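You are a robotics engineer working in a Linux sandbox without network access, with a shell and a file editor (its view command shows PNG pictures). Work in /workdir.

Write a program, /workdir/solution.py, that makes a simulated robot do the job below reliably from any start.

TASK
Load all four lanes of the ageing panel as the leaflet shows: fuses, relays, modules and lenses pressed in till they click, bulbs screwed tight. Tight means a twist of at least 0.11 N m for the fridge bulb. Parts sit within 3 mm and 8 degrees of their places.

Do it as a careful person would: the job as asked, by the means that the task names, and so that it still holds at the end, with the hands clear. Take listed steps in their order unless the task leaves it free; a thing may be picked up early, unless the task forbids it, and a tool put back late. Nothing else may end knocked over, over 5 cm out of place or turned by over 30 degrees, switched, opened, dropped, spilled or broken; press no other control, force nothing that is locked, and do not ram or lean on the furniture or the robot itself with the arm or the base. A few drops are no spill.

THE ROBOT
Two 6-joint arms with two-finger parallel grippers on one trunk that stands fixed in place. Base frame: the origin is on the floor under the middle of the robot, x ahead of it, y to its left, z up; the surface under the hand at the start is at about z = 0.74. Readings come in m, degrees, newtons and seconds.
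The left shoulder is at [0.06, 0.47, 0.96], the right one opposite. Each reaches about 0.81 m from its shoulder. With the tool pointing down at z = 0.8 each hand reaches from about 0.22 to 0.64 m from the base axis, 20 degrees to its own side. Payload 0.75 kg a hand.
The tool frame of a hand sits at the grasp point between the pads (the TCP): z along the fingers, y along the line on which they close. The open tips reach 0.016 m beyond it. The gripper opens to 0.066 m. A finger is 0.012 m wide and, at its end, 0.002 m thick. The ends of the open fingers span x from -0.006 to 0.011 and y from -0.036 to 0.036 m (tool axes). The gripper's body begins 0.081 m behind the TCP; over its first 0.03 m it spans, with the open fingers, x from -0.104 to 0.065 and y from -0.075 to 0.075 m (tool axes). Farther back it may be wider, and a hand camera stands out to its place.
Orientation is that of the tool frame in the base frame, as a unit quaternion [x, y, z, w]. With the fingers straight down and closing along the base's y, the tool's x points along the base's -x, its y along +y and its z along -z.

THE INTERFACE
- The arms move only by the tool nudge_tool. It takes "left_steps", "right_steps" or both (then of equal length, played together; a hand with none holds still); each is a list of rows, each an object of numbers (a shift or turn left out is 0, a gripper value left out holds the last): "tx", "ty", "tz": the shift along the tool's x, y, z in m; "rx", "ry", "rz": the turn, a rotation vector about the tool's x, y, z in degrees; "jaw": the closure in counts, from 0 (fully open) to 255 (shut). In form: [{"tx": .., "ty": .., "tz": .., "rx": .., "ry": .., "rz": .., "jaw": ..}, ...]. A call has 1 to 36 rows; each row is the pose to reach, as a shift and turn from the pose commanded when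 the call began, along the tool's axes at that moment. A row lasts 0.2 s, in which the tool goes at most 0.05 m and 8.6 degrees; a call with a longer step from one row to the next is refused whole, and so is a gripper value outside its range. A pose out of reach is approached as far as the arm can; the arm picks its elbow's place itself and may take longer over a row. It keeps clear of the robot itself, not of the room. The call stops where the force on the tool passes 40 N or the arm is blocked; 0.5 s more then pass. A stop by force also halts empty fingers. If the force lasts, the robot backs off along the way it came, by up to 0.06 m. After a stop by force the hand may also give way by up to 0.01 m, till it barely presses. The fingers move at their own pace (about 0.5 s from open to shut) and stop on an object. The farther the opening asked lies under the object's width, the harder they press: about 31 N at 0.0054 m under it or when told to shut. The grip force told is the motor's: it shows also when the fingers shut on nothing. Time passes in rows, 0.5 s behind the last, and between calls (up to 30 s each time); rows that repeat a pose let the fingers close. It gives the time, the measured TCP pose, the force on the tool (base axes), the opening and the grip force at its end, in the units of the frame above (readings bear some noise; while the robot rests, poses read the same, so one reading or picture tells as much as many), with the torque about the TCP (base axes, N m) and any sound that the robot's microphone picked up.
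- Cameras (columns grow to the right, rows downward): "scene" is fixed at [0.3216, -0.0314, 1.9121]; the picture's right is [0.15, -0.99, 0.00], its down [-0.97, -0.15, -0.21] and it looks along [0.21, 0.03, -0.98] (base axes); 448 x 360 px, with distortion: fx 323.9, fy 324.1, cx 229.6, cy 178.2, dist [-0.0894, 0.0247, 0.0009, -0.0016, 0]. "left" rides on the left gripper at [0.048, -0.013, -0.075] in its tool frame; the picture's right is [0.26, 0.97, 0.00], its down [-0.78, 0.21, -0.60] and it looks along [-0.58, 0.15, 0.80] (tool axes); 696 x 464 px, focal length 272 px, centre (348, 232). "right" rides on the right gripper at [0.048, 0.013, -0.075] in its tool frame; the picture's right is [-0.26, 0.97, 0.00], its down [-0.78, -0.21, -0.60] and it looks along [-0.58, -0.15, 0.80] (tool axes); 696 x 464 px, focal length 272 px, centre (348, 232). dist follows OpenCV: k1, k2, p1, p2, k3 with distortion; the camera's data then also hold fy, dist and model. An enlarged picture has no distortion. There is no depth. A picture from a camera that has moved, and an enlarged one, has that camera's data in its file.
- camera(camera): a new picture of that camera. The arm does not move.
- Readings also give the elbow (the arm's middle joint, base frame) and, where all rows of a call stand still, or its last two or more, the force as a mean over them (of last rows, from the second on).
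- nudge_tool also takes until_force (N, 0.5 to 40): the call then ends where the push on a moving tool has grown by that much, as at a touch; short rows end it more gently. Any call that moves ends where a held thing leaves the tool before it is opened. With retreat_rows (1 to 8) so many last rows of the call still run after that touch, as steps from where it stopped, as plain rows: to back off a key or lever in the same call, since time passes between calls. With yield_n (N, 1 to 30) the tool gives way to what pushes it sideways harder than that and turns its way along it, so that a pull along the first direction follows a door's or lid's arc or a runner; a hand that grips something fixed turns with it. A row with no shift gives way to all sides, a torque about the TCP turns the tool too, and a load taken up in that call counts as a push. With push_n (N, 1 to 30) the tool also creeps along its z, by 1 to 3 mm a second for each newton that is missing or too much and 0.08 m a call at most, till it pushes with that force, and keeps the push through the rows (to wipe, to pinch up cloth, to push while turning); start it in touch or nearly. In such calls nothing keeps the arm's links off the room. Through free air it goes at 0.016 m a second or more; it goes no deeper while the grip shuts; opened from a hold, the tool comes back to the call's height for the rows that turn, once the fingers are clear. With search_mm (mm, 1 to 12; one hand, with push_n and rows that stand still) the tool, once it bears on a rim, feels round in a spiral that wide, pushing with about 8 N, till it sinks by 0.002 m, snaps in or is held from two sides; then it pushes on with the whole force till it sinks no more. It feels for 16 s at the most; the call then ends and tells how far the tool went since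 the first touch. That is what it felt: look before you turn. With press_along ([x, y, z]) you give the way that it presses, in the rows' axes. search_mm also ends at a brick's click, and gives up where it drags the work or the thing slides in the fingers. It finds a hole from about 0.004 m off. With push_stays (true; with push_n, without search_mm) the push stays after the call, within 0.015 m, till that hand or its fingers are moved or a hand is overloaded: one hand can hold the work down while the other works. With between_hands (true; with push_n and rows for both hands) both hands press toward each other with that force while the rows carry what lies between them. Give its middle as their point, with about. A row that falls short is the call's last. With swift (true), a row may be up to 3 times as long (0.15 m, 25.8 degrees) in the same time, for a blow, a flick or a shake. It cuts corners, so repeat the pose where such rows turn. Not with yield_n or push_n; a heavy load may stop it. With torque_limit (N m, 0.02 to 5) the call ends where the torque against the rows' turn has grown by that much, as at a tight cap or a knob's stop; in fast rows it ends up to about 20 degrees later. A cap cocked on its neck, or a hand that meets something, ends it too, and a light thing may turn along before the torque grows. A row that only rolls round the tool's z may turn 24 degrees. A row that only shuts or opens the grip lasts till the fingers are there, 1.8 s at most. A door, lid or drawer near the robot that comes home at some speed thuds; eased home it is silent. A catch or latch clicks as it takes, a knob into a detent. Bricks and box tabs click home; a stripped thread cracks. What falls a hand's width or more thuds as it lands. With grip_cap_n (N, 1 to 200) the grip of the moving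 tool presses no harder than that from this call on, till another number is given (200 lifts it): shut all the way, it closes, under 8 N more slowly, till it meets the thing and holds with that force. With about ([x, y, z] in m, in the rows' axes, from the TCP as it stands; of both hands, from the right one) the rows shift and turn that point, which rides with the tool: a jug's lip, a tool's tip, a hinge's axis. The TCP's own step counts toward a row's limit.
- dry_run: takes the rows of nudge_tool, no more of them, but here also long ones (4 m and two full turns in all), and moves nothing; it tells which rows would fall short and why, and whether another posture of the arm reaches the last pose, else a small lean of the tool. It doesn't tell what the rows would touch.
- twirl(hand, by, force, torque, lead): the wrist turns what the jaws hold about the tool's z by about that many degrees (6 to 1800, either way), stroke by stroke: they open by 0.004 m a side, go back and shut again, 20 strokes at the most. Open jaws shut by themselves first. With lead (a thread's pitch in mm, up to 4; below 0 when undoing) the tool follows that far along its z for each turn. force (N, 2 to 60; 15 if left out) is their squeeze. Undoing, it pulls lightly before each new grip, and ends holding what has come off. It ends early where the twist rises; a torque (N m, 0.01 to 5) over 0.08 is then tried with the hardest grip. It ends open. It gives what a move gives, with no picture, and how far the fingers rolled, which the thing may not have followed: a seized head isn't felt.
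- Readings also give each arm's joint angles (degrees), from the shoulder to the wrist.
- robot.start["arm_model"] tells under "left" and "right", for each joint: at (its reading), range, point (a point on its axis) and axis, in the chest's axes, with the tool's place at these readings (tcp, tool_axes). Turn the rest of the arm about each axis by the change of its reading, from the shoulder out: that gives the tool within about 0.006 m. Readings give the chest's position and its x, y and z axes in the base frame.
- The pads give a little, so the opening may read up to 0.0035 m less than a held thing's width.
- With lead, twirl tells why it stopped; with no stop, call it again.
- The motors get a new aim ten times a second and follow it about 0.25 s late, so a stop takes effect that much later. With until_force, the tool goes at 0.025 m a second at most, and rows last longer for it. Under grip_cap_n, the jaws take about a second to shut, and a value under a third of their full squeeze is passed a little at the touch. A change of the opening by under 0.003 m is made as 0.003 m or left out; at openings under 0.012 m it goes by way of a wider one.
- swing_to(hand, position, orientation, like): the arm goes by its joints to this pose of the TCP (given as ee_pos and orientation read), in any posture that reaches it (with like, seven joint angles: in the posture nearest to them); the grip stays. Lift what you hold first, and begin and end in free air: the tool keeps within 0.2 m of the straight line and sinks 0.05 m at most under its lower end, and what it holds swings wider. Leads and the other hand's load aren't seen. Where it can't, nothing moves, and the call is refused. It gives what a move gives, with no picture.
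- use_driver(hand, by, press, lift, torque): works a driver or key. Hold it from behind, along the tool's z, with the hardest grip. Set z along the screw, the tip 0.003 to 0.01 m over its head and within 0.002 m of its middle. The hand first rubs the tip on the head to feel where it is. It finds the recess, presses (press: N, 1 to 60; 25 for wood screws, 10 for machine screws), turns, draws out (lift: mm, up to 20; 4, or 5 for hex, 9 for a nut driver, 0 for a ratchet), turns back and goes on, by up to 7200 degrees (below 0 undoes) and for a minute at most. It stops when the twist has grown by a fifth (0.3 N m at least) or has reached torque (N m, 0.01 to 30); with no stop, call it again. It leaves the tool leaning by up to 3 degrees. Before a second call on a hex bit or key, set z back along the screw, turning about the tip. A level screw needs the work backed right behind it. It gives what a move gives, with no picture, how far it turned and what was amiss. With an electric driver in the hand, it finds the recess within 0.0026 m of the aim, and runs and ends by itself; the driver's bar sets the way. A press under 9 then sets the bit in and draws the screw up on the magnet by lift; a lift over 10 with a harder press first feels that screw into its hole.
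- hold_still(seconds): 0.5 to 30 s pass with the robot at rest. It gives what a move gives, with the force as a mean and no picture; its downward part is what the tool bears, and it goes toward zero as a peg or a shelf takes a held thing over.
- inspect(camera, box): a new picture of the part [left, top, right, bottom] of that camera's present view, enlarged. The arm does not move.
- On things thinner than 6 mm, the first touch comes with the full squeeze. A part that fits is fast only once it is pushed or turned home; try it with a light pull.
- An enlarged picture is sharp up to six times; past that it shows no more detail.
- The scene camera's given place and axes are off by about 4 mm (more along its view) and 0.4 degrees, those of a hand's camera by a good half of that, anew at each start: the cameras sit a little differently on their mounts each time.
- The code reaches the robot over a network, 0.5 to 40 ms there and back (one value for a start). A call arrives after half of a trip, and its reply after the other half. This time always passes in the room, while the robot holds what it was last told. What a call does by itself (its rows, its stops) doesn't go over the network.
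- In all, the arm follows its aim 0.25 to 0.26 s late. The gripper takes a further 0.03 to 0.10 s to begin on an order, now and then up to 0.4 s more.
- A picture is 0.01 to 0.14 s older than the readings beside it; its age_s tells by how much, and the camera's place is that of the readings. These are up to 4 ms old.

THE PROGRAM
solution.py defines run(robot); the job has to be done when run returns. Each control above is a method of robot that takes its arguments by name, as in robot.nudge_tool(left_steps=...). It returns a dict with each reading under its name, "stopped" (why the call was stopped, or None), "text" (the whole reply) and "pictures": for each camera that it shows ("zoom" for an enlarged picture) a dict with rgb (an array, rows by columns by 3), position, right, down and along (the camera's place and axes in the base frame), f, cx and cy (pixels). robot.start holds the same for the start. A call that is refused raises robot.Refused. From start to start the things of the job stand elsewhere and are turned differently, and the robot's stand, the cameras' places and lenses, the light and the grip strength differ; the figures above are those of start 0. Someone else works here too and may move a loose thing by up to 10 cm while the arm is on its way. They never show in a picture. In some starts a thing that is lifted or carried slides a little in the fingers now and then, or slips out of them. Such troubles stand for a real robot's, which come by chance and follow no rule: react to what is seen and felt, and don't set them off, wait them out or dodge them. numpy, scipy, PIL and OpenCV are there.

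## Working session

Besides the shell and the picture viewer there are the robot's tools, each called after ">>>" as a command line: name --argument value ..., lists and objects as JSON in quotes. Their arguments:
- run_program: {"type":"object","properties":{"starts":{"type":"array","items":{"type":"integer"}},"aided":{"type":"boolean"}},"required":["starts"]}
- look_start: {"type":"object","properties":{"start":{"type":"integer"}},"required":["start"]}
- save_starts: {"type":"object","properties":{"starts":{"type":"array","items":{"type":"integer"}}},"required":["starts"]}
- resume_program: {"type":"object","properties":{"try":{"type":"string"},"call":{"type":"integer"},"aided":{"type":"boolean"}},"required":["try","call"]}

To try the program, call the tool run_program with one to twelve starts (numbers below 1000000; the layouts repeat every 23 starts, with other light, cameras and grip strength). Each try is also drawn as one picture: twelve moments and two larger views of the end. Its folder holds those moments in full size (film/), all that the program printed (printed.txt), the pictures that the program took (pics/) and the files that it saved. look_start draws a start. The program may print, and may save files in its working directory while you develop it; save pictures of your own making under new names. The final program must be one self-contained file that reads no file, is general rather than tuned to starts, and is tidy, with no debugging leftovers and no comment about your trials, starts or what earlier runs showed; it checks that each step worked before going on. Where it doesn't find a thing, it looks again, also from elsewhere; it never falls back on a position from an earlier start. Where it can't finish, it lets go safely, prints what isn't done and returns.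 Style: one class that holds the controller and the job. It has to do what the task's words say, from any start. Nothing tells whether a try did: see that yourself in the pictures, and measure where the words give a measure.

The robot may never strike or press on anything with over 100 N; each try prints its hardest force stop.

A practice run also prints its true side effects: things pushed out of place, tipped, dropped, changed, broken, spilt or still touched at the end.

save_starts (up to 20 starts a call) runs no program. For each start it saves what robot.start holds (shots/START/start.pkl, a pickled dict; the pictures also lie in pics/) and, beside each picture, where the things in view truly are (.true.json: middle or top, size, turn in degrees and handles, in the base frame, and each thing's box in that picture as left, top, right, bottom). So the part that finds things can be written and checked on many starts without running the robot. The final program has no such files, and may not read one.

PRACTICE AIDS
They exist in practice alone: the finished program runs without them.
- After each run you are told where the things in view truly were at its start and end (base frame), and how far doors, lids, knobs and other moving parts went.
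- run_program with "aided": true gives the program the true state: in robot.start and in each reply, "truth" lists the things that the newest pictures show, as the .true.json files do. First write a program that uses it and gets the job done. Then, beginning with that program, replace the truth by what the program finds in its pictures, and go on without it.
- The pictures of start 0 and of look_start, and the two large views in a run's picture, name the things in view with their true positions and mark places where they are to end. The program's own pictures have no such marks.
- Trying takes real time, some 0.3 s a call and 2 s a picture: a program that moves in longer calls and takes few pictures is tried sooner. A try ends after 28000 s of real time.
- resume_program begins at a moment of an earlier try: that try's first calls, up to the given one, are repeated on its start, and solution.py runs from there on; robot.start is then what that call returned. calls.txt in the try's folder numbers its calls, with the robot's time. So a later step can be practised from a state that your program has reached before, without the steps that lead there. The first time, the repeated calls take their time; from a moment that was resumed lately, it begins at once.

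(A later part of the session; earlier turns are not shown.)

```bash
cd /workdir && cat src/d_core.py
```

```text
# The unknowns of the calibration: the panel's pose, the scene camera's error and each arm's errors.
PANEL, SCENE = slice(0, 6), slice(6, 12)
ARM = {hand: Record(joints=slice(k, k + 6), shift=slice(k + 6, k + 9), mount=slice(k + 9, k + 15))
       for hand, k in (("left", 12), ("right", 27))}
ARM_SPREAD = np.r_[np.array([1.2, 0.6, 0.6, 3, 1.2, 3]) * DEG, [MM] * 3, mm_deg(2, 0.2)]
SPREAD = np.r_[mm_deg((15, 15, 0.3), (0.02, 0.02, 1.0)), mm_deg((4, 4, 8), 0.4), ARM_SPREAD, ARM_SPREAD]
PANEL_GUESS = pose(p=(0.535, -0.1, TABLE_Z + 0.0245))
PARK = {"left": tool((0.3, 0.42, 0.93), -10), "right": tool((0.3, -0.42, 0.93), 10)}
ASIDE = {"left": tool((0.27, 0.5, 1.0)), "right": tool((0.08, -0.69, 1.0), -85)}
LOOKOUTS = {"left": [tool((0.42, 0.25, 0.92), -20, 0), tool((0.56, 0.25, 0.93), -20, 25), tool((0.42, 0.1, 0.92), -50, 5)],
            "right": [tool((0.42, -0.4, 0.92), 0, 0), tool((0.58, -0.42, 0.92), 0, 15), tool((0.42, -0.15, 0.92), 30, 0)]}
TILES = grid((0.32, 0.52, 0.72), np.arange(-0.6, 0.5, 0.2))
STATIONS = [(0.35, 0.0), (0.35, -0.06), (0.35, 0.06), (0.31, -0.03), (0.35, -0.12), (0.31, 0.1), (0.35, 0.14),
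            (0.35, -0.2), (0.35, 0.22)]
DITHER = np.array([(0, 0), (-0.7, 0), (0.7, 0), (0, 0.7), (0, -0.7), (-1.3, 0), (1.3, 0), (0, 1.3), (0, -1.3)]) * MM
# Over the outer lanes a fuse's cap mirrors the table, which makes the fuse seem to lie farther in.
FUSE_BIAS = np.array([-0.5, 0, 0, 0.7]) * MM
GAP = 0.011
REGRASP = 6.0
BULB_GRIP, BULB_OPENING, BULB_PITCH, BULB_TWIST = 20, 0.04, 0.0028, 0.15


class PanelLoader:
    """Drives both arms and does the job."""

    def __init__(self, robot):
        self.robot = robot
        self.reading = robot.start
        self.aim = {hand: self.read_pose(hand) for hand in SIDE}
        self.errors = np.zeros(len(SPREAD))
        self.covariance = np.diag(SPREAD ** 2)
        self.sightings = []
        self.panel_shape = panel_model()
        self.drift = {hand: np.zeros(6) for hand in SIDE}
        self.parked, self.astray = set(), set()
        self.parts, self.racks, self.mirages = [], [], []
        self.surveys = 0
        self.held = None
        self.clicks = 0

    def call(self, control, **arguments):
        """Works one of the robot's controls and listens for a click."""
        reply = getattr(self.robot, control)(**arguments)
        self.clicks += "snap" in reply["text"] or "click" in reply["text"]
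        return reply

    # ------------------------------------------------------------ where things truly are

    def read_pose(self, hand):
        return pose(Rotation.from_quat(self.reading[hand + "_orientation"]).as_matrix(), self.reading[hand + "_ee_pos"])

    def read_joints(self, hand):
        q = ik(hand, self.read_pose(hand))
        return np.delete(self.reading[hand + "_joint angles"], 2) * DEG if q is None else q

    def opening(self, hand):
        return self.reading[hand + "_grip_width"]

    def hand_pose(self, hand, q=None):
        """The tool's true pose at these joint readings, or at the present ones."""
        q = self.read_joints(hand) if q is None else q
        return shifted(fk(hand, q + self.errors[ARM[hand].joints]), self.errors[ARM[hand].shift])

    def joints_for(self, hand, T):
        """The joint readings at which the tool truly has this pose."""
        q = ik(hand, shifted(T, -self.errors[ARM[hand].shift]))
        return None if q is None else q - self.errors[ARM[hand].joints]

    def mount(self, hand):
        return MOUNT[hand] @ exp6(self.errors[ARM[hand].mount])

    def panel_pose(self):
        return PANEL_GUESS @ exp6(self.errors[PANEL])

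    def camera_pose(self, view):
        """The true pose of a view's camera, and how it depends on the calibration."""
        J = np.zeros((6, len(SPREAD)))
        if view.camera == "scene":
            J[:, SCENE] = np.eye(6)
            return view.given @ exp6(self.errors[SCENE]), J
        arm = ARM[view.camera]
        T = self.hand_pose(view.camera, view.q) @ self.mount(view.camera)
        into_camera = np.kron(np.eye(2), T[:3, :3].T)
        J[:, arm.joints] = into_camera @ jacobian(view.camera, view.q + self.errors[arm.joints], T[:3, 3])
        J[:, arm.shift] = into_camera[:, :3]
        J[:, arm.mount] = np.eye(6)
        return T, J

    def expected(self, view, thing):
        """Where the panel or the fingers should lie in a view's frame, and how that depends on the calibration."""
        if thing == "fingers":
            J = np.zeros((6, len(SPREAD)))
            J[:, ARM[view.camera].mount] = -np.eye(6)
            return inv(self.mount(view.camera)), J
        camera, J = self.camera_pose(view)
        T, J = inv(camera) @ self.panel_pose(), -J
        J[:, PANEL] = adjoint(T)
        return T, J

    def doubt(self, J):
        """The spread of a pose in a camera's frame that depends on the calibration in this way."""
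        return np.linalg.cholesky(J @ self.covariance @ J.T + np.diag(mm_deg(0.3, 0.12) ** 2))

    def recalibrate(self):
        """Refits the calibration to all sightings of the panel and the fingers."""
        for _ in range(2):
            H, g = np.diag(SPREAD ** -2.0), -self.errors / SPREAD ** 2
            for s in self.sightings:
                T, J = self.expected(s.view, s.thing)
                miss = log6(s.T @ inv(T))
                weight = s.info / (1 + miss @ s.info @ miss / 25)
                H += J.T @ weight @ J
                g += J.T @ weight @ miss
            self.covariance = np.linalg.inv(H)
            self.errors = self.errors + self.covariance @ g

    def sight(self, view, thing, others=()):
        """Finds the panel or the fingers in a view and lets that improve the calibration."""
        guess, J = self.expected(view, thing)
        shape = view.fingers[0][0] if thing == "fingers" else self.panel_shape
        found = fit(view, shape, guess, self.doubt(J), others)
        if found.share < 0.4 or found.count < 60:
            return None
        info = np.linalg.solve(np.eye(6) + found.info * mm_deg(0.15, 0.06) ** 2, found.info)
        place = Record(camera=view.camera, given=view.given, q=view.q)
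        self.sightings.append(Record(view=place, thing=thing, T=found.T, info=info))
        del self.sightings[22:-60]
        self.recalibrate()
        view.T = self.camera_pose(view)[0]
        return found

    def look(self, camera, window=None):
        """A new picture, or an enlarged part of one, with the camera's true pose."""
        if window is None:
            picture = self.call("camera", camera=camera)["pictures"][camera]
        else:
            picture = self.call("inspect", camera=camera, box=window)["pictures"]["zoom"]
        rgb = np.asarray(picture["rgb"], np.float32)
        axes = Rotation.from_matrix(np.transpose([picture[k] for k in ("right", "down", "along")])).as_matrix()
        view = Record(camera=camera, rgb=rgb, size=np.array(rgb.shape[1::-1]), f=picture["f"],
                      centre=np.array([picture["cx"], picture["cy"]]) - 0.5, given=pose(axes, picture["position"]),
                      q=None, fingers=[])
        if camera in SIDE:
            view.q = self.read_joints(camera)
            view.fingers = [(finger_model(self.opening(camera)), inv(self.mount(camera)))]
        view.T = self.camera_pose(view)[0]
        view.tones = balance(view)
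        return view

    def look_down_at(self, point, half):
        """An enlarged picture from the scene camera that shows so much to each side of a point."""
        picture = self.robot.start["pictures"]["scene"]
        p = np.array([picture[k] for k in ("right", "down", "along")]) @ (np.asarray(point) - picture["position"])
        size = np.array(picture["rgb"].shape[1::-1])
        reach = np.minimum(half / p[2] * picture["f"] * size / size.min(), size / 2)
        middle = np.clip(p[:2] / p[2] * picture["f"] + [picture["cx"], picture["cy"]], reach, size - reach)
        return self.look("scene", [int(v) for v in np.r_[middle - reach, middle + reach]])

    # ------------------------------------------------------------ moving

    def swing(self, hand, T):
        """Goes by the joints to a pose in free air; this also makes the commanded pose known."""
        q = self.joints_for(hand, T)
        if q is None:
            raise ValueError("the pose is out of reach")
        q = q - sag(hand, q)
        aim = fk(hand, q)
        self.reading = self.call("swing_to", hand=hand, position=aim[:3, 3].tolist(),
                                 orientation=Rotation.from_matrix(aim[:3, :3]).as_quat().tolist(),
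                                 like=(np.insert(q, 2, 0) / DEG).tolist())
        self.aim[hand] = aim
        self.astray.discard(hand)

    def send(self, hand, aims, opening=None, **options):
        """Plays commanded poses in one call; after a stop both arms aim to stay where they are."""
        rows = []
        for aim in aims:
            step = log6(inv(self.aim[hand]) @ aim) / [1, 1, 1, DEG, DEG, DEG]
            rows.append(dict(zip(("tx", "ty", "tz", "rx", "ry", "rz"), step.tolist())))
            if opening is not None:
                rows[-1]["jaw"] = float(np.clip(255 * (1 - opening / JAW_SPAN), 0, 255))
        self.reading = self.call("nudge_tool", **{hand + "_steps": rows}, **options)
        self.aim[hand] = aims[-1]
        if self.reading["stopped"]:
            self.aim, self.astray = {arm: self.resting_aim(arm) for arm in SIDE}, set(SIDE)
        return self.reading

    def resting_aim(self, hand):
        q = self.read_joints(hand)
        return fk(hand, q - sag(hand, q))

    def drive(self, hand, aims, opening=None, **options):
        """Plays joint aims, given as the readings in the middle of the joints' friction."""
        poses = [self.aim[hand]]
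        for q in aims:
            poses += between(poses[-1], fk(hand, q - sag(hand, q) - self.drift[hand]), 0.048, 8.4 * DEG)
        for k in range(1, len(poses), 36):
            if self.send(hand, poses[k:k + 36], opening, **options)["stopped"]:
                break
        return self.reading

    def lead(self, hand):
        """How far each joint's aim lies ahead of it."""
        q, aim = self.read_joints(hand), ik(hand, self.aim[hand])
        return np.zeros(6) if aim is None else aim + sag(hand, q) + self.drift[hand] - q

    def follow(self, hand, poses, opening=None, **options):
        """Runs through those of the true poses that are in reach, each joint's aim led ahead by its friction."""
        self.drift[hand] *= 0.5
        last, heading, aims = self.read_joints(hand), np.clip(self.lead(hand) / FRICTION, -1, 1), []
        for q in (self.joints_for(hand, T) for T in poses):
            if q is not None:
                heading = np.clip(heading + (q - last) / (0.15 * DEG), -1, 1)
                aims.append(q + FRICTION * heading)
                last = q
        return self.drive(hand, aims, opening, **options)

    def move(self, hand, *stops, step=0.02, opening=None, **options):
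        """Takes the tool in straight lines through true poses."""
        poses = [self.hand_pose(hand)]
        for stop in stops:
            poses += between(poses[-1], stop, step, 6 * DEG)
        return self.follow(hand, poses[1:] + poses[-1:], opening, **options)

    def leads_for(self, hand, change):
        """Leads that take up the friction of the joints that are to turn; the others rest within theirs."""
        resting = np.clip(self.lead(hand), -0.7 * FRICTION, 0.7 * FRICTION) * [0, 1, 0, 0, 0, 0]
        return np.where(np.abs(change) > 0.03 * DEG, np.sign(change) * FRICTION, resting)

    def turn_joints(self, hand, change):
        """Turns joints by a little, and learns from the outcome how far their aims have drifted."""
        start = self.read_joints(hand)
        self.drive(hand, [start + change + self.leads_for(hand, change)] * 2)
        turned, lead = self.read_joints(hand) - start, self.lead(hand)
        due = np.where(np.abs(turned) > 0.35 * FRICTION, np.sign(turned) * FRICTION, np.clip(lead, -FRICTION, FRICTION))
        self.drift[hand] += np.clip(due - lead, -0.4 * DEG, 0.4 * DEG)

    def joint_change(self, hand, point, miss, limits):
        """A change of the joints that makes up for a miss of a point on the tool, by as few heavy ones as will do."""
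        J = self.point_jacobian(hand, point) / limits[:, None]
        for joints in ([0, 3, 4, 5], [0, 1, 3, 4, 5], range(6)):
            change, part = np.zeros(6), J[:, joints]
            change[joints] = np.linalg.solve(part.T @ part + np.eye(len(joints)) / (1.5 * DEG) ** 2,
                                             part.T @ (miss / limits))
            if np.abs(J @ change - miss / limits).max() < 0.7:
                break
        return change

    def align(self, hand, T, point, within, height, tries=8):
        """Brings a point that rides with the tool to its place; returns what is left of the miss."""
        limits = np.r_[within, within, height, 1.3 * DEG, 1.3 * DEG, within / 0.04]
        for attempt in range(tries + 1):
            miss = self.miss_of(hand, T, point)
            self.note("al", miss)
            if attempt == tries or self.bearing(hand) or (np.abs(miss) < limits * (1 + 0.1 * attempt)).all():
                return miss
            self.turn_joints(hand, 0.8 * self.joint_change(hand, point, miss, limits))

    def bearing(self, hand):
        """Whether the tool bears on something with more force than the joints' friction can feign."""
        return self.reading[hand + "_force"][2] > 22

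    def miss_of(self, hand, T, point):
        now = self.hand_pose(hand)
        return np.r_[apply(T, point) - apply(now, point), rotvec(T[:3, :3] @ now[:3, :3].T)]

    def point_jacobian(self, hand, point):
        q = self.read_joints(hand)
        return jacobian(hand, q, apply(fk(hand, q), point))

    def poise(self, hand, T, point, within, tries=6):
        """Turns the lighter joints till sinking the shoulder alone would bring a point on the tool to its place."""
        limits = np.r_[within, within, 0.3 * MM, 1.3 * DEG, 1.3 * DEG, within / 0.04]
        for attempt in range(tries + 1):
            miss, sinking = self.miss_of(hand, T, point), self.point_jacobian(hand, point)[:, 1]
            height, left = -miss[2], miss - sinking * miss[2] / sinking[2]
            self.note("al", left + np.eye(6)[2] * height)
            if attempt == tries or height > 0.6 * MM and (np.abs(left) < limits * (1 + 0.15 * attempt)).all():
                return height
            change = 0.8 * self.joint_change(hand, point, left, limits)
            below = height - change[1] * sinking[2]
            change[1] = (4 * MM - below) / sinking[2] if below < 1.5 * MM else 0
            self.turn_joints(hand, change)

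    def lower(self, hand, point, depth, force):
        """Sinks a point on the tool by the shoulder alone, and leaves it bearing down lightly."""
        q, lever = self.read_joints(hand), -self.point_jacobian(hand, point)[2, 1]
        first = np.clip(self.lead(hand)[1], 0, FRICTION[1])
        last = FRICTION[1] + depth / lever + lever * force / STIFFNESS[1]
        self.drift[hand] *= 0.3
        return self.drive(hand, [q + np.eye(6)[1] * (first + t * (last - first)) for t in (0.25, 0.5, 0.75, 1, 1)])

    def lift(self, hand, point, height):
        """Raises a point on the tool by the shoulder alone."""
        q, lever = self.read_joints(hand), -self.point_jacobian(hand, point)[2, 1]
        self.drift[hand] *= 0.3
        return self.drive(hand, [q - np.eye(6)[1] * (FRICTION[1] + t * height / lever) for t in (0, 0.5, 1, 1)])

    def relax(self, hand):
        """Aims at the pose that the tool has, so that it presses on nothing."""
        self.drift[hand] *= 0.5
        self.drive(hand, [self.read_joints(hand)] * 2)

    def set_jaws(self, hand, opening, **options):
        return self.send(hand, [self.aim[hand]], opening, **options)

    def rise(self, hand, height):
        return self.move(hand, shifted(self.hand_pose(hand), height * UP), step=0.008)

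    def travel(self, hand, T, opening=None):
        """Goes by the joints to a pose, hopping over the things on the way."""
        self.parked.discard(hand)
        if hand in self.astray:
            self.swing(hand, shifted(self.hand_pose(hand), 0.012 * UP))
        start, end = self.read_joints(hand), self.joints_for(hand, T)
        if end is None:
            raise ValueError("the pose is out of reach")
        points = hand_points(self.opening(hand), opening or self.opening(hand))
        if self.held:
            points = np.vstack([points, apply(self.held.T, np.vstack(self.held.kind.shape.ends))])
        heights = cv2.dilate(relief(self.things()), np.ones((15, 15)))
        reach = np.array([0.6, 0.6, 0.45, 0.12, 0.2, 0.12])
        n = int(np.linalg.norm((end - start) * reach) / (0.025 if self.held else 0.035)) + 2
        poses = [self.hand_pose(hand, q) for q in np.linspace(start, end, n)]
        need = np.array([max(0.0, 0.015 - clearance(heights, points, at)) for at in poses])
        apart = np.abs(np.arange(n) - np.arange(n)[:, None])
        lifts = (need - 0.012 * np.maximum(apart - 1, 0)).max(1)
        way = [shifted(at, lift * UP) for at, lift in zip(poses, lifts)]
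        way = between(poses[0], way[0], 0.012, 1) + way + way[-1:] + between(way[-1], T, 0.01, 1)
        return self.follow(hand, way, opening)

    def park(self, hand):
        if hand not in self.parked:
            self.travel(hand, PARK[hand])
            self.parked.add(hand)

    def park_other(self, hand):
        self.park("left" if hand == "right" else "right")

    def calibrate(self, hand):
        """Looks at the panel from several sides."""
        stands = {"right": [(-110, -90, 150, 0, 15), (-60, -150, 110, 70, 25), (-30, 20, 90, 10, 45),
                            (-110, 70, 75, 0, 25), (-20, 0, 80, 90, 35), (-60, -130, 80, -25, 20)],
                  "left": [(-100, 150, 150, -20, 25), (-20, 180, 110, -90, 30), (-30, 130, 100, -10, 48),
                           (20, 150, 90, -50, 45)]}[hand]
        for x, y, z, yaw, lean in stands:
            self.swing(hand, self.panel_pose() @ tool(np.array([x, y, z]) * MM, yaw, lean))
            view = self.look(hand)
            self.sight(view, "panel", view.fingers)
            self.sight(view, "fingers", [(self.panel_shape, inv(view.T) @ self.panel_pose())])
```

```bash
cd /workdir && sed -n 1,290p src/e_job.py
```

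```text
    # ------------------------------------------------------------ finding the parts

    def things(self, but=None):
        """Shapes and poses of the panel, the racks and the parts that aren't in a hand."""
        parts = [(part.kind.shape, part.T) for part in self.parts if part is not but and part is not self.held]
        return [(self.panel_shape, self.panel_pose()), *self.racks, *parts]

    def on_panel(self, points):
        return (np.abs(apply(inv(self.panel_pose()), points)[..., :2]) < [0.112, 0.16]).all(-1)

    def missing(self):
        return [kind for kind in KINDS
                if sum(part.kind is kind for part in self.parts) < sum(step.count(kind) for step in LEAFLET)]

    def detect(self, view, thorough):
        """Fits of the missing kinds to what a view shows on the table; a thorough look takes in the panel too."""
        things = [(shape, T) for shape, T in self.things() if shape is not FUSE_RACK and shape is not BULB_RACK]
        fits, uv = [], grid(*map(np.arange, view.size))
        novel, inner = novelty(view, things), (np.abs(uv / view.size - 0.5) < 0.42).all(1)
        for kind in self.missing():
            places = on_level(view, uv, TABLE_Z + 1.3 * kind.rests[0].height)
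            wanted = (inner & over_table(places) & (thorough | ~self.on_panel(places))).reshape(novel.shape)
            for pixel in patches(view, kind, novel, wanted, 0.5 if thorough else 1.2):
                raised, tried = self.on_panel(on_level(view, pixel[None], TABLE_Z + 0.04)[0]), []
                for way in kind.rests:
                    likely = way is kind.rests[0] or thorough and all(found.score < 1.4 for found in tried)
                    if likely and not (raised and way.rack):
                        tried += examine(view, kind, pixel, way, things, TABLE_Z + 0.03 * raised)
                fits += tried
        return fits

    def overviews(self):
        """Batches of views, each time from other places: of the scene camera, then of one hand's after another."""
        shift = np.r_[35 * DITHER[self.surveys % len(DITHER)], 0]
        self.surveys += 1
        yield [self.look_down_at(np.r_[p, TABLE_Z] + shift, 0.15) for p in TILES]
        for hand, stands in LOOKOUTS.items():
            for stand in stands:
                self.travel(hand, shifted(stand, shift), JAW_SPAN)
                yield [self.look(hand)]
            self.park(hand)

    def adopt(self, found, former):
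        """Takes a fit for a missing part, unless its place is taken or it has twice proved a mirage."""
        kind, T = found.kind, found.T
        failures = sum(other is kind and np.linalg.norm((at - T)[:3, 3]) < 0.008 and at[:3, 2] @ T[:3, 2] > 0.8
                       for other, at in self.mirages)
        taken = any(np.linalg.norm((part.T - T)[:3, 3]) < 0.018 for part in self.parts)
        if taken or failures > 1 or kind not in self.missing():
            return
        before = min((part.T for part in former if part.kind is kind), default=np.eye(4),
                     key=lambda at: np.linalg.norm((at - T)[:3, 3]))
        self.parts.append(Record(kind=kind, T=nearest([T, T @ pose(rz(np.pi))], before), socket=None, home=False))
        if found.rack and all(np.linalg.norm((at - T)[:2, 3]) > 0.02 for _, at in self.racks):
            self.racks.append((found.rack, T))

    def survey(self):
        """Finds the loose parts anew, the plain ones first, and looks on from elsewhere while some are missing."""
        for hand in SIDE:
            self.travel(hand, ASIDE[hand])
            self.parked.add(hand)
        former, self.parts = self.parts, [part for part in self.parts if part.socket is not None]
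        for views in self.overviews():
            for thorough, least in ((False, 1.0), (True, 1.1), (True, 0.9)):
                fits = [found for view in views if self.missing() for found in self.detect(view, thorough)]
                for found in sorted(fits, key=lambda found: -found.score):
                    if found.share > 0.5 and found.score > least:
                        self.adopt(found, former)
            if not self.missing():
                return

    def find_again(self, view, part):
        """Improves a loose part's pose from a hand's camera; false if it isn't there."""
        things, raised = self.things(but=part), self.on_panel(part.T[:3, 3])
        if raised:
            self.sight(view, "panel", in_camera(view, self.things()[1:]))

        def lay(shift, tilt=2 * raised):
            T = shifted(part.T, np.r_[shift, 0])
            turn = 0 if is_round(part.kind, T) else 5
            spread = spread_at(pose(p=T[:3, 3]), (4, 4, 1.3 + 0.25 * tilt), (tilt, tilt, turn))
            return lay_closely(view, part.kind.near, T, spread, things)

        found = lay((0, 0))
        if found.share < 0.85:
            found = surer(found, map(lay, grid(*[(-0.012, 0.012)] * 2)))
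        if found.share < (0.85 if raised else 0.72):
            found = surer(found, [lay((0, 0), tilt) for tilt in (7, 14)])
        self.note("find", part, found, part.T)
        if found.share > 0.65:
            part.T = found.T
        return found.share > 0.65

    def find_held(self, view, hand):
        """Improves the held part's pose in the tool's frame; looks farther if it seems to have slid."""
        part, at, things = self.held, self.hand_pose(hand), self.things()
        axes = pose(at[:3, :3], apply(at, part.T[:3, 3]))

        def lay(slide, slack=3):
            T = axes @ exp6(mm_deg((slide[0], 0, slide[1]), (0, slide[2], 0))) @ inv(axes) @ at @ part.T
            spread = spread_at(axes, (slack, 0.4, slack), (0.8, 2.5 * slack, 0.8))
            return lay_closely(view, part.kind.near, T, spread, things, slack > 1)

        found = surer(lay((0, 0, 0), 1), [lay((0, 0, 0), 2)])
        if found.share < 0.84:
            found = surer(found, map(lay, np.vstack([np.eye(3), -np.eye(3)]) * (5, 5, 12)))
        self.note("held", part, found, at @ part.T)
        if found.share > 0.5:
            part.T = inv(at) @ found.T

    # ------------------------------------------------------------ choosing grasps

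    def seat(self, kind, lane):
        return pose(p=kind.seat + [0, LANES[lane] * MM, 0])

    def holds(self, kind, T, heights, wanted=True):
        """For each hand and grasp: what it costs to hold a part at this pose, and the part's best turn for it."""
        costs = np.full((len(SIDE), len(kind.grasps), len(kind.turns)), np.inf)
        for k, turn in enumerate(kind.turns):
            tools = T @ turn @ kind.grasps
            fitting = (np.abs(tools[:, 2, 1]) < 0.55) & (tools[:, 2, 2] < -0.48) & (tools[:, 2, 0] < 0.6)
            for h, g in np.argwhere(fitting & np.broadcast_to(wanted, costs.shape[:2])):
                hand, at, width = list(SIDE)[h], tools[g], kind.widths[g]
                cost = awkwardness(self.joints_for(hand, at))
                if cost < np.inf:
                    cost = max(cost, awkwardness(self.joints_for(hand, shifted(at, 0.03 * UP))))
                if cost < np.inf:
                    room = clearance(heights, hand_points(width, width + GAP), at)
                    lean, roll = np.arcsin(-at[2, :2]) / DEG
                    cost += ((lean - 15) / 28) ** 2 + (roll / 12) ** 2 + width / 0.03 + max(0, 1 - room / (3 * MM))
                    costs[h, g, k] = cost if room > 0 else np.inf
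        return Record(T=T, cost=costs.min(2), turn=costs.argmin(2), socket=None)

    def stations(self, part, lane, heights, tumble):
        """Poses in which a part may be put down to be taken anew, each with its socket if it is one."""
        kind, others = part.kind, [other for other in self.parts if other is not part]
        if kind in (FUSE, BULB):
            taken = [lane] + [other.socket for other in others if other.kind is kind]
            for socket in set(range(len(LANES))) - set(taken):
                yield shifted(self.panel_pose() @ self.seat(kind, socket), kind.perch * UP), socket
        spots = [np.array([x, y, 0]) for x, y in STATIONS]
        around = np.c_[grid(*[np.linspace(-0.045, 0.045, 13)] * 2), np.zeros(169)]
        spots = [p for p in spots if height_at(heights, p + around).max() < TABLE_Z + MM][:3]
        for p in spots:
            for way in kind.rests:
                if way.rack is None and (tumble or way.R[2, 2] > 0.9 and kind is not FUSE):
                    for yaw in np.arange(0, 360, 30):
                        yield pose(rz(yaw * DEG) @ way.R, p + (TABLE_Z + way.height) * UP), None

    def plan(self, part, lane, shunned):
        """The first carry of the cheapest way from where a part lies to its seat; shunned grasps cost more."""
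        kind, heights = part.kind, relief(self.things(but=part))
        start = self.holds(kind, part.T, heights)
        goal = self.holds(kind, self.panel_pose() @ self.seat(kind, lane), heights)
        start.cost, goal.socket, goal.rest = start.cost + shunned, lane, 0.0
        stops, best = [goal], (start.cost + goal.cost).min()
        for tumble in (False, True):
            if best < (np.inf if tumble else 2 * REGRASP):
                break
            stops = [goal]
            for T, socket in self.stations(part, lane, heights, tumble):
                stops.append(self.holds(kind, T, heights, tumble | np.isfinite(start.cost) | np.isfinite(goal.cost)))
                stops[-1].socket, stops[-1].rest = socket, np.inf
            costs, rests = np.array([stop.cost for stop in stops]), np.array([stop.rest for stop in stops])
            for _ in range(3 if tumble else 1):
                onward = (costs + rests[:, None, None]).min(0)
                rests[1:] = (costs[1:] + onward).min((1, 2)) + REGRASP
            for stop, rest in zip(stops, rests):
                stop.rest = rest
            best = (start.cost + costs + rests[:, None, None]).min()
        if best == np.inf:
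            return None
        stop = min(stops, key=lambda stop: (start.cost + stop.cost).min() + stop.rest)
        h, g = np.unravel_index((start.cost + stop.cost).argmin(), start.cost.shape)
        return Record(part=part, hand=list(SIDE)[h], grasp=kind.grasps[g], width=kind.widths[g], choice=(h, g), cost=best,
                      turn=kind.turns[start.turn[h, g]], to=stop.T @ kind.turns[stop.turn[h, g]], socket=stop.socket)

    # ------------------------------------------------------------ handling

    def holding(self, carry):
        return abs(self.opening(carry.hand) - carry.width + 0.001) < 0.004

    def hover(self, carry):
        """Brings the open hand over a part and looks at it; false if it isn't there."""
        hand, part = carry.hand, carry.part
        self.park_other(hand)
        T = part.T @ carry.turn @ carry.grasp
        height = top_of(part.kind.shape, part.T) - apply(T, TIP)[2] + 0.016
        self.travel(hand, backed_off(T, height), min(carry.width + GAP, JAW_SPAN))
        return self.find_again(self.look(hand), part)

    def pick(self, carry):
        """Takes the part under the hand and lifts it; false if it can't or it doesn't stay in the fingers."""
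        hand, part = carry.hand, carry.part
        T = part.T @ carry.turn @ carry.grasp
        over = backed_off(T, (self.hand_pose(hand) - T)[2, 3])
        if (np.abs(self.miss_of(hand, over, TIP)) > mm_deg((3, 3, 20), 8)).any():
            self.move(hand, over, step=0.006)
            self.align(hand, over, TIP, 2.5 * MM, 5 * MM, tries=3)
        self.move(hand, over, backed_off(T, 2 * MM), step=0.006)
        if self.miss_of(hand, T, TIP)[2] < -8 * MM or self.align(hand, T, TIP, 1.2 * MM, 0.8 * MM)[2] < -3 * MM:
            return False
        self.set_jaws(hand, 0, grip_cap_n=BULB_GRIP if part.kind is BULB else 200)
        if not self.holding(carry):
            return False
        carry.origin = Record(to=part.T @ carry.turn, socket=part.socket)
        lying = inv(self.hand_pose(hand)) @ part.T @ carry.turn
        pitch = rotvec(lying[:3, :3] @ carry.grasp[:3, :3])[1]
        part.T = pose(ry(pitch) @ carry.grasp[:3, :3].T, lying[:3, 3] * [1, 0, 1])
        self.held, part.socket = part, None
        self.find_held(self.look(hand), hand)
        self.rise(hand, 0.028 if part.kind is BULB else 0.015)
        return self.holding(carry)

    def release(self, carry):
        """Lets go and lifts the hand clear."""
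        hand, part = carry.hand, self.held
        self.relax(hand)
        part.T, self.held = self.hand_pose(hand) @ part.T, None
        self.set_jaws(hand, min(carry.width + GAP, JAW_SPAN))
        self.rise(hand, top_of(part.kind.shape, part.T) - apply(self.hand_pose(hand), TIP)[2] + 0.015)

    def put_down(self, carry):
        """Sets the held part on the table."""
        hand, part = carry.hand, self.held
        self.travel(hand, shifted(carry.to @ inv(part.T), 0.012 * UP))
        if not self.holding(carry):
            return False
        self.find_held(self.look(hand), hand)
        over = shifted(carry.to @ inv(part.T), 0.005 * UP)
        self.move(hand, over, step=0.005)
        height = self.poise(hand, carry.to @ inv(part.T), part.T[:3, 3], 2.5 * MM)
        self.lower(hand, part.T[:3, 3], height + 2 * MM, 1)
        self.release(carry)
        part.T = pose(carry.to[:3, :3], np.r_[part.T[:2, 3], carry.to[2, 3]])
        return self.find_again(self.look(hand), part)

    def measure(self, carry):
        """From one picture: where the held part sits in the hand, and where its seat lies."""
        hand, part = carry.hand, self.held
        view = self.look(hand)
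        others = in_camera(view, self.things()[1:] + [(part.kind.shape, self.hand_pose(hand) @ part.T)])
        found = self.sight(view, "panel", others)
        self.find_held(view, hand)
        panel = view.T @ found.T if found else self.panel_pose()
        seat = panel @ self.seat(part.kind, carry.socket)
        return nearest([seat @ turn for turn in part.kind.turns], carry.to)

    def land(self, carry, offset):
        """Sets the held part down in its socket with a light push; returns how it lies there, from its seat."""
        hand, part, kind = carry.hand, self.held, self.held.kind
        seat = self.measure(carry)
        foot, T = apply(part.T, -kind.half[2] * UP), shifted(seat @ inv(part.T), np.r_[offset, kind.rim])
        if kind is BULB:
            self.lower(hand, foot, self.poise(hand, shifted(T, -3 * MM * UP), foot, MM), 0)
            self.move(hand, shifted(T, (kind.perch - kind.rim - MM) * UP), step=0.002)
        else:
            self.lower(hand, foot, self.poise(hand, T, foot, 0.6 * MM) + kind.rim - kind.perch + 0.5 * MM, 1.5)
        return self.held_off(carry, self.measure(carry))

    def held_off(self, carry, seat):
        """How far the held part's foot is shifted and turned from its place in a seat."""
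        T, foot = self.hand_pose(carry.hand) @ self.held.T, -self.held.kind.half[2] * UP
        return np.r_[apply(T, foot) - apply(seat, foot), rotvec(T[:3, :3] @ seat[:3, :3].T)]

    def approach(self, carry):
        """Brings the held part over its socket, and then straight down to just over the rim."""
        hand, part = carry.hand, self.held
        seat = self.measure(carry)
        heights = max(self.held_off(carry, seat)[2], part.kind.rim + 0.004), part.kind.rim + 0.004
        self.move(hand, *(shifted(seat @ inv(part.T), height * UP) for height in heights), step=0.005)

    def insert(self, carry, press):
        """Brings the held part into its socket; if asked, it also pushes it in, which mostly makes it click."""
        hand, part, kind = carry.hand, self.held, self.held.kind
        seat, blocked = self.panel_pose() @ pose(carry.to[:3, :3], self.seat(kind, carry.socket)[:3, 3]), 0
        self.travel(hand, shifted(seat @ inv(part.T), (kind.rim + 0.016) * UP))
        offset = np.array([0, FUSE_BIAS[carry.socket] * (kind is FUSE)])
        for _ in range(14):
            pitched = np.linalg.norm(rotvec(part.T[:3, :3] @ carry.grasp[:3, :3])) > 14 * DEG
            if not self.holding(carry) or blocked and pitched:
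                return False
            if (np.abs(self.held_off(carry, seat)) > mm_deg((4, 4, kind.rim / MM + 8), 2.5)).any():
                self.approach(carry)
            off = self.land(carry, offset)
            self.note("off", off)
            sunk, miss = kind.rim - off[2], np.abs(off[:2] - offset).max()
            if not self.holding(carry):
                return False
```

```bash
cd /workdir && sed -n 290,560p src/e_job.py; cat src/x_dev.py dev/full.py dev/st.py dev/ed.py
```

```text
                return False
            if kind is BULB:
                if sunk > 5 * MM:
                    return True
                blocked += 1
                offset = DITHER[blocked % len(DITHER)]
            elif not press:
                if miss < 1.6 * MM and sunk > -3 * MM:
                    return True
            elif sunk > 1.5 * MM or miss < kind.funnel and sunk > -3 * MM:
                tipped = self.push_in(carry, off)
                if tipped is None:
                    return True
                blocked += 1
                offset = DITHER[blocked % len(DITHER)]
                if np.linalg.norm(tipped) > 2 * DEG:
                    offset = np.clip(off[:2] + 1.2 * MM * tipped / np.linalg.norm(tipped), -2.5 * MM, 2.5 * MM)
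            self.relax(hand)
            self.lift(hand, part.T[:3, 3], max(kind.rim - self.held_off(carry, seat)[2], 0) + 0.004)
        return False

    def push_in(self, carry, landed):
        """Presses the held part on from where it has landed. If it is caught on a rim or a stop, it tips toward
        the opening, and that tilt is returned."""
        hand, part, clicks, off = carry.hand, self.held, self.clicks, landed
        for force in (12, 20):
            self.press(hand, part.T[:3, 3], max(off[2], 0), (force,))
            if self.clicks == clicks:
                off = self.held_off(carry, self.measure(carry))
                self.note("after", off)
            if self.clicks > clicks:
                return None
            if part.kind is FUSE:
                caught = abs(off[3]) > 2.8 * DEG
            else:
                caught = part.kind.rim - off[2] < 1.3 * MM or np.linalg.norm(off[3:5]) > 8 * DEG
            if caught:
                return np.cross(off[3:] - landed[3:], UP)[:2] * [part.kind is not FUSE, 1]
        return None

    def press(self, hand, point, depth, forces):
        """Pushes a point on the tool straight down, force by force, till a click is heard."""
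        q, J = self.read_joints(hand), self.point_jacobian(hand, point)
        down = np.linalg.solve(J.T @ J + 0.01 ** 2 * np.eye(6), -J[2] * depth)
        start, T, clicks = q + FRICTION * np.eye(6)[1], self.hand_pose(hand), self.clicks
        self.drift[hand] *= 0
        for force in forces:
            ramp = np.linspace(force - 8, force, 5)
            aims = [start + down * min(f / 12, 1) - J[2] * f / STIFFNESS for f in ramp]
            stopped = self.drive(hand, aims + aims[-1:])["stopped"]
            self.note("pressed", force, -self.miss_of(hand, T, point))
            if stopped or self.clicks > clicks:
                break

    def press_top(self, hand, part, height):
        """Presses with the fingertips on a part that lies so far over its seat."""
        self.set_jaws(hand, 0.004)
        now, top = self.hand_pose(hand), part.T[:3, 3] + part.kind.half[2] * UP
        corner = min(TIP_CORNERS, key=lambda p: apply(now, p)[2])
        T = shifted(now, top - apply(now, corner))
        self.move(hand, shifted(T, 0.005 * UP), step=0.005)
        self.lower(hand, corner, self.poise(hand, T, corner, 1.2 * MM) + MM, 2)
        self.press(hand, corner, height, (12, 19, 24))
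        self.relax(hand)
        self.move(hand, shifted(T, 0.02 * UP), step=0.008)
        self.set_jaws(hand, BULB_OPENING)

    def seated(self, hand, part):
        """Looks how a part that was let go lies in its socket; returns its offset from its seat, if it is seen."""
        view = self.look(hand)
        found = self.sight(view, "panel", in_camera(view, self.things()[1:]))
        seat = (view.T @ found.T if found else self.panel_pose()) @ self.seat(part.kind, part.socket)
        seat = nearest([seat @ turn for turn in part.kind.turns], part.T)

        def lay(height, slack):
            T = shifted(seat, height * UP)
            spread = spread_at(T, (0.5 * slack, 0.5 * slack, 2), (3 * slack, 3 * slack, slack))
            return lay_closely(view, part.kind.near, T, spread, self.things(but=part))

        found = max(lay(0, 1), lay(part.kind.perch, 1), key=lambda found: found.share + found.like)
        if found.share < 0.8:
            found = surer(found, [lay(part.kind.perch, 3), lay(part.kind.rim, 3)])
        self.note("home", part, found, seat)
        if found.share < 0.55:
            return None
        part.T = found.T
        return log6(inv(seat) @ found.T)

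    def press_home(self, hand, part, clicked):
        """Sees to it that a part in its socket has clicked and lies in its seat."""
        for attempt in range(4):
            off, clicks = self.seated(hand, part), self.clicks
            if off is None:
                return clicked
            if off[2] < (3 * MM if clicked else MM if part.kind in LENSES else -2 * MM):
                return clicked
            if attempt == 3 or np.abs(off[:2]).max() > 3 * MM or off[2] > part.kind.perch + 3.5 * MM:
                return False
            self.press_top(hand, part, max(off[2], MM))
            clicked |= self.clicks > clicks

    # ------------------------------------------------------------ bulbs

    def stroke(self, part):
        """The hand and lean that turn a bulb farthest at a time, and the yaws that the hand goes through."""
        heights, points = relief(self.things(but=part)), hand_points(2 * BULB.half[1], BULB_OPENING)
        waist, options = apply(self.panel_pose(), self.seat(BULB, part.socket)[:3, 3]) + BULB_WAIST * UP, []
        for hand in SIDE:
            for lean in range(25, 60, 5):
                arc = []
                for yaw in range(120, -95, -5):
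                    T = grasp(waist, yaw, lean, BULB_PAST)
                    cost = awkwardness(self.joints_for(hand, T))
                    arc = arc[-18:] + [(yaw, cost)] if cost < 3.2 and clearance(heights, points, T) > 3 * MM else []
                    if len(arc) > 3:
                        yaws, costs = np.transpose(arc)
                        options.append(Record(worth=len(arc) - costs.mean() - lean / 20, hand=hand, lean=lean, yaws=yaws))
        return max(options, key=lambda option: option.worth, default=None)

    def bulb_height(self, hand, part):
        """Looks how far the bulb between the open fingers stands over its seat."""
        view, things = self.look(hand), self.things(but=part)
        guess, J = self.expected(view, "panel")
        panel = fit(view, self.panel_shape, guess, self.doubt(J), in_camera(view, self.things()[1:]), wide=False)
        if panel.share > 0.4:
            view.T = self.panel_pose() @ inv(panel.T)
        found = lay_closely(view, BULB.near, part.T, spread_at(part.T, (0.05, 0.05, 1), 0), things, wide=False)
        seat = self.panel_pose() @ self.seat(BULB, part.socket)
        height = np.clip((found.T - seat)[2, 3], -MM, BULB.perch + 2 * MM)
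        part.T = shifted(seat, height * UP)
        self.note("bulb", round(height * 1e3, 2), round(found.share, 2), round(panel.share, 2))
        return height

    def twist(self, hand, point):
        """The torque on the tool about the vertical through a point, with the joints' friction in it."""
        lever = self.hand_pose(hand)[:3, 3] - point
        return (self.reading[hand + "_moment"] + np.cross(lever, self.reading[hand + "_force"]))[2]

    def screw(self, part):
        """Turns a bulb in, stroke by stroke, till it sinks no more and the fingers slip on it under the twist."""
        stroke = self.stroke(part)
        if stroke is None:
            return False
        hand, span = stroke.hand, stroke.yaws[0] - stroke.yaws[-1]
        self.note("stroke", hand, stroke.lean, stroke.yaws[[0, -1]])
        self.park_other(hand)

        def at(yaw):
            return grasp(part.T[:3, 3] + BULB_WAIST * UP, yaw, stroke.lean, BULB_PAST)

        part.T = shifted(self.panel_pose() @ self.seat(BULB, part.socket), BULB.perch * UP)
        self.travel(hand, shifted(at(stroke.yaws[0]), 0.035 * UP), BULB_OPENING)
        self.move(hand, at(stroke.yaws[0]), step=0.008)
        grip, running, tight = BULB_GRIP, [], 0
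        for count in range(int(2000 / span)):
            if count:
                self.follow(hand, [at(yaw) for yaw in stroke.yaws[::-1]] + [at(stroke.yaws[0])])
            self.align(hand, at(stroke.yaws[0]), TIP, 1.5 * MM, 2.5 * MM, tries=3)
            height = self.bulb_height(hand, part)
            self.set_jaws(hand, 0, grip_cap_n=grip)
            axis, start = pose(p=part.T[:3, 3]), self.hand_pose(hand)
            way = [shifted(axis @ pose(rz(-turn * DEG)) @ inv(axis) @ start, -(MM + BULB_PITCH * turn / 360) * UP)
                   for turn in stroke.yaws[0] - stroke.yaws]
            self.follow(hand, way + way[-1:])
            twist = self.twist(hand, axis[:3, 3])
            self.note("twist", round(twist, 2), grip, self.miss_of(hand, way[-1], TIP))
            self.set_jaws(hand, BULB_OPENING)
            if height > 1.5 * MM or not running:
                running.append(twist)
            elif twist - np.median(running) > BULB_TWIST:
                tight += 1
            elif height < 0.3 * MM:
                grip += 2
            if tight == 2:
                break
        self.rise(hand, 0.04)
        return tight == 2

    # ------------------------------------------------------------ the job

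    def deliver(self, carry, lane):
        """Takes the held part to where a carry ends and lets it go; false if that doesn't work out."""
        part, clicks = self.held, self.clicks
        if carry.socket is None:
            return self.put_down(carry)
        if not self.insert(carry, carry.socket == lane):
            return False
        self.release(carry)
        part.socket = carry.socket
        if part.socket == lane:
            part.home = self.screw(part) if part.kind is BULB else self.press_home(carry.hand, part, self.clicks > clicks)
            if not part.home:
                self.note("TROUBLE", "lens" if part.kind in LENSES else "home")
        return True

    def attempt(self, step, *arguments):
        """Runs a step; false if it fails, or asks for a pose that the arm can't take."""
        try:
            return step(*arguments)
        except (ValueError, self.robot.Refused) as error:
            self.note("NOTE", "refused", str(error)[:80])
            return False

    def back_out(self, carry):
        """Frees the hand after a carry has failed. A part that is still in it goes back to where it came from."""
        hand, part = carry.hand, self.held
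        if part and self.holding(carry):
            if self.attempt(self.deliver, Record(**vars(carry) | vars(carry.origin)), None):
                return
        if self.held and self.holding(carry):
            corners = apply(self.hand_pose(hand) @ part.T, np.vstack(part.kind.shape.ends))
            self.rise(hand, (height_at(relief(self.things()), corners) - corners[:, 2]).max() + MM)
        if self.held:
            self.release(carry)
        self.set_jaws(hand, min(carry.width + GAP, JAW_SPAN))
        self.rise(hand, 0.04)
        if part:
            self.survey()

    def install(self, kind, lane):
        """Gets one part into its seat. Lenses of one colour look alike, but each clicks in one lane alone:
        one that doesn't is left lying there, to be taken on to the other lane."""
        self.note("=====", kind.name, lane)
        part, shunned = None, np.zeros((len(SIDE), len(kind.grasps)))
        for _ in range(10):
            loose = [other for other in self.parts if other.kind is kind and not other.home]
            loose.sort(key=lambda other: (other.socket != lane, other is not part, other.socket is None, other.T[1, 3]))
            carry = next(filter(None, (self.plan(other, lane, shunned) for other in loose)), None)
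            self.note("plan", carry)
            if carry is None:
                self.survey()
                return False
            part = carry.part
            if not self.attempt(self.hover, carry):
                self.note("TROUBLE", "find")
                self.mirages.append((kind, part.T))
                part.socket = None
                self.survey()
            elif not (self.attempt(self.pick, carry) and self.attempt(self.deliver, carry, lane)):
                self.note("TROUBLE", "carry")
                self.back_out(carry)
            elif part.socket != lane:
                continue
            elif part.home or kind in LENSES:
                return part.home
            shunned[carry.choice] += 2
        return False

    def prepare(self):
        for hand in SIDE:
            self.swing(hand, ASIDE[hand])
            self.parked.add(hand)
        self.sight(self.look_down_at(PANEL_GUESS[:3, 3], 0.19), "panel")
        for hand in SIDE:
            self.calibrate(hand)
            self.swing(hand, ASIDE[hand])
        self.survey()

    def load(self):
        self.prepare()
        for step in LEAFLET:
            lanes = range(len(LANES))[::-1]
            for _ in range(3):
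                lanes = [lane for lane in lanes if not self.install(step[lane], lane)]
            for lane in lanes:
                print("Not done:", step[lane].name, "in lane", lane + 1)
        for hand in SIDE:
            self.park(hand)

# ================= development only
import pickle, time, os
np.set_printoptions(precision=3, suppress=True, linewidth=220)
LOGF = None
VIEWS = []
def log(*a):
    global LOGF
    if LOGF is None: LOGF = open('dev.txt', 'w')
    print(*a, file=LOGF, flush=True)
def md(v): return (np.asarray(v) / mm_deg(1, 1)).round(2)
def extra(r):
    skip = ('left', 'right', 'chest', 'time')
    return ' / '.join(l for l in r['text'].split('\n') if not l.startswith(skip) or 'joints allow' not in l and ':' not in l[:24])
CAP = [1700]
class Abort(BaseException): pass
class Spy:
    def __init__(s, robot): s.r = robot; s.start = robot.start; s.Refused = robot.Refused; s.n = 0
    def __getattr__(s, name):
        def f(**k):
            r = getattr(s.r, name)(**k); s.n += 1; s.last = r
            if s.n > CAP[0]: raise Abort('cap')
            if name in ('camera', 'inspect') and 'heard' in r['text']: log('   #%d' % s.n, 'picture w 0 0', [l for l in r['text'].split('\n') if 'heard' in l])
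            if name not in ('camera', 'inspect'):
                h = k.get('hand') or ('left' if 'left_steps' in k else 'right')
                o = {a: (np.round(b, 3).tolist() if isinstance(b, list) else b) for a, b in k.items() if 'steps' not in a and a not in ('hand', 'position', 'orientation', 'like')}
                log('   #%d' % s.n, name[:2], h[0], len(k.get(h + '_steps', [])), o or '', 't', r['time'], 'p', *(np.array(r[h + '_ee_pos']) * 1e3).round(1), 'F', *np.round(r[h + '_force']).astype(int), 'M', *r[h + '_moment'], 'w', round(r[h + '_grip_width'] * 1e3, 1), r[h + '_grip_force'], extra(r))
            return r
        return f
class Dev(PanelLoader):
    def __init__(s, robot): super().__init__(Spy(robot))
    def look(s, camera, window=None):
        v = super().look(camera, window); v.n = s.robot.n
        VIEWS.append({k: a for k, a in vars(v).items() if k not in ('rgb', 'fingers', 'tones')} | {'opening': s.opening(camera) if camera in SIDE else 0, 'tag': getattr(s, 'tag', ''), 'truth': s.robot.last.get('truth')})
        return v
    def sight(s, view, thing, others=()):
        g = s.expected(view, thing)[0]; f = super().sight(view, thing, others)
        if f: VIEWS[-1].setdefault('fits', []).append(Record(edge=f.edge))
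        log('   sight', view.n, thing, None if f is None else ('%.2f %d' % (f.share, f.count), md(log6(f.T @ inv(g)))))
        return f
    def note(s, what, *a):
        if what in ('find', 'held', 'home'):
            p, f, T = a; log('  ', what, p.kind.name, '%.2f %.2f' % (f.share, f.like), md(np.r_[(f.T - T)[:3, 3], rotvec(f.T[:3, :3] @ T[:3, :3].T)]), 'at', (f.T[:3, 3] * 1e3).round(1), [(t['centre'], t['yaw'], t['tilt']) for t in VIEWS[-1]['truth'] or [] if p.kind.name in t['name'] and np.linalg.norm(t['centre'] - f.T[:3, 3]) < 0.022] or '')
            VIEWS[-1].setdefault('fits', []).append(Record(edge=f.edge))
        elif what == 'plan':
            c = a[0]
            if c is None: return log('PLAN none')
            ang = lambda T: 'yaw %.0f lean %.0f q %s' % (np.arctan2(-T[0, 1], T[1, 1]) / DEG, np.arcsin(-T[2, 0]) / DEG, (s.joints_for(c.hand, T) / DEG).round().astype(int).tolist())
            log('PLAN', c.part.kind.name, c.hand, 'cost %.1f' % c.cost, 'from', c.part.T[:3, 3], ang(c.part.T @ c.turn @ c.grasp), 'to', c.socket, c.to[:3, 3], ang(c.to @ c.grasp))
        else: log('  ', what, *[md(x) if isinstance(x, np.ndarray) and x.shape == (6,) else x for x in a])
        if what == 'TROUBLE':
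            s.troubles = getattr(s, 'troubles', []) + [a[0]]
            log('   TRUTH', [(t['name'], t['centre'], t['yaw'], t['tilt']) for t in s.robot.camera(camera='scene').get('truth') or [] if t['tilt'] > 10 or t['centre'][2] < 0.7]); VIEWS.append({'n': s.robot.n, 'camera': 'extra', 'truth': s.robot.last.get('truth')})
            if s.fatal(s.troubles): raise Abort(a[0])
    def fatal(s, t): return len([x for x in t if x != 'lens']) > 4 or len(t) > 8
    def install(s, kind, lane):
        s.save('state_%04d.pkl' % s.robot.n, []); return super().install(kind, lane)
    def save(s, name='state.pkl', views=VIEWS):
        pickle.dump(dict(views=views, racks=[(r is BULB_RACK, T) for r, T in s.racks], errors=s.errors, cov=s.covariance, sightings=s.sightings, parts=[dict(vars(p), kind=KINDS.index(p.kind)) for p in s.parts]), open(name, 'wb'))
    def begin(s, hands=SIDE):
        for h in SIDE: s.swing(h, ASIDE[h]); s.parked.add(h)
        s.sight(s.look_down_at(PANEL_GUESS[:3, 3], 0.19), 'panel')
        for h in hands:
            s.calibrate(h); s.swing(h, ASIDE[h])
        log('errors', s.errors / SPREAD, 'sd', np.sqrt(np.diag(s.covariance)) / SPREAD); log('panel', log6(s.panel_pose()) * 1e3)
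    def lag(s, h):
        q = s.read_joints(h); return ((q - ik(h, s.aim[h]) - sag(h, q)) / DEG).round(2)
    def truth(s, name):
        return [t for t in s.robot.start['truth'] if t['name'] == name]

def run(robot):
    d=Dev(robot)
    try: go(d)
    except Abort as e: log('   NOTE ABORT', e); print('ABORT', e)
    finally: d.save()
def go(d):
    d.load()
import sys; sys.path.insert(0,'/workdir/dev')
from rv import *
def state(run,n=None):
    R=find(run); fs=sorted(glob.glob(R+'/state_*.pkl')); f=fs[0] if n is None else min(fs,key=lambda f:abs(int(f[-8:-4])-n))
    S=pickle.load(open(f,'rb')); d=PanelLoader(Fake()); d.errors=S['errors']; d.covariance=S['cov']; d.sightings=S['sightings']; d.note=lambda *a:None
    for p in S['parts']: p=Record(**p); p.kind=KINDS[p.kind]; d.parts.append(p)
    d.racks=[(BULB_RACK if b else FUSE_RACK,T) for b,T in S['racks']]
    return d
class Ed:
    def __init__(s,f): s.f='/workdir/'+f; s.s=open(s.f).read()
    def cut(s,a,b,new): i=s.s.index(a); j=s.s.index(b,i) if b else len(s.s); s.s=s.s[:i]+new+s.s[j:]; s.w()
    def rep(s,a,b): assert s.s.count(a)==1,(a,s.s.count(a)); s.s=s.s.replace(a,b); s.w()
    def w(s): open(s.f,'w').write(s.s)
A,B,C,D,J,X=[Ed('src/'+f) for f in ('a_geo.py','b_vis.py','c_parts.py','d_core.py','e_job.py','x_dev.py')]
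```

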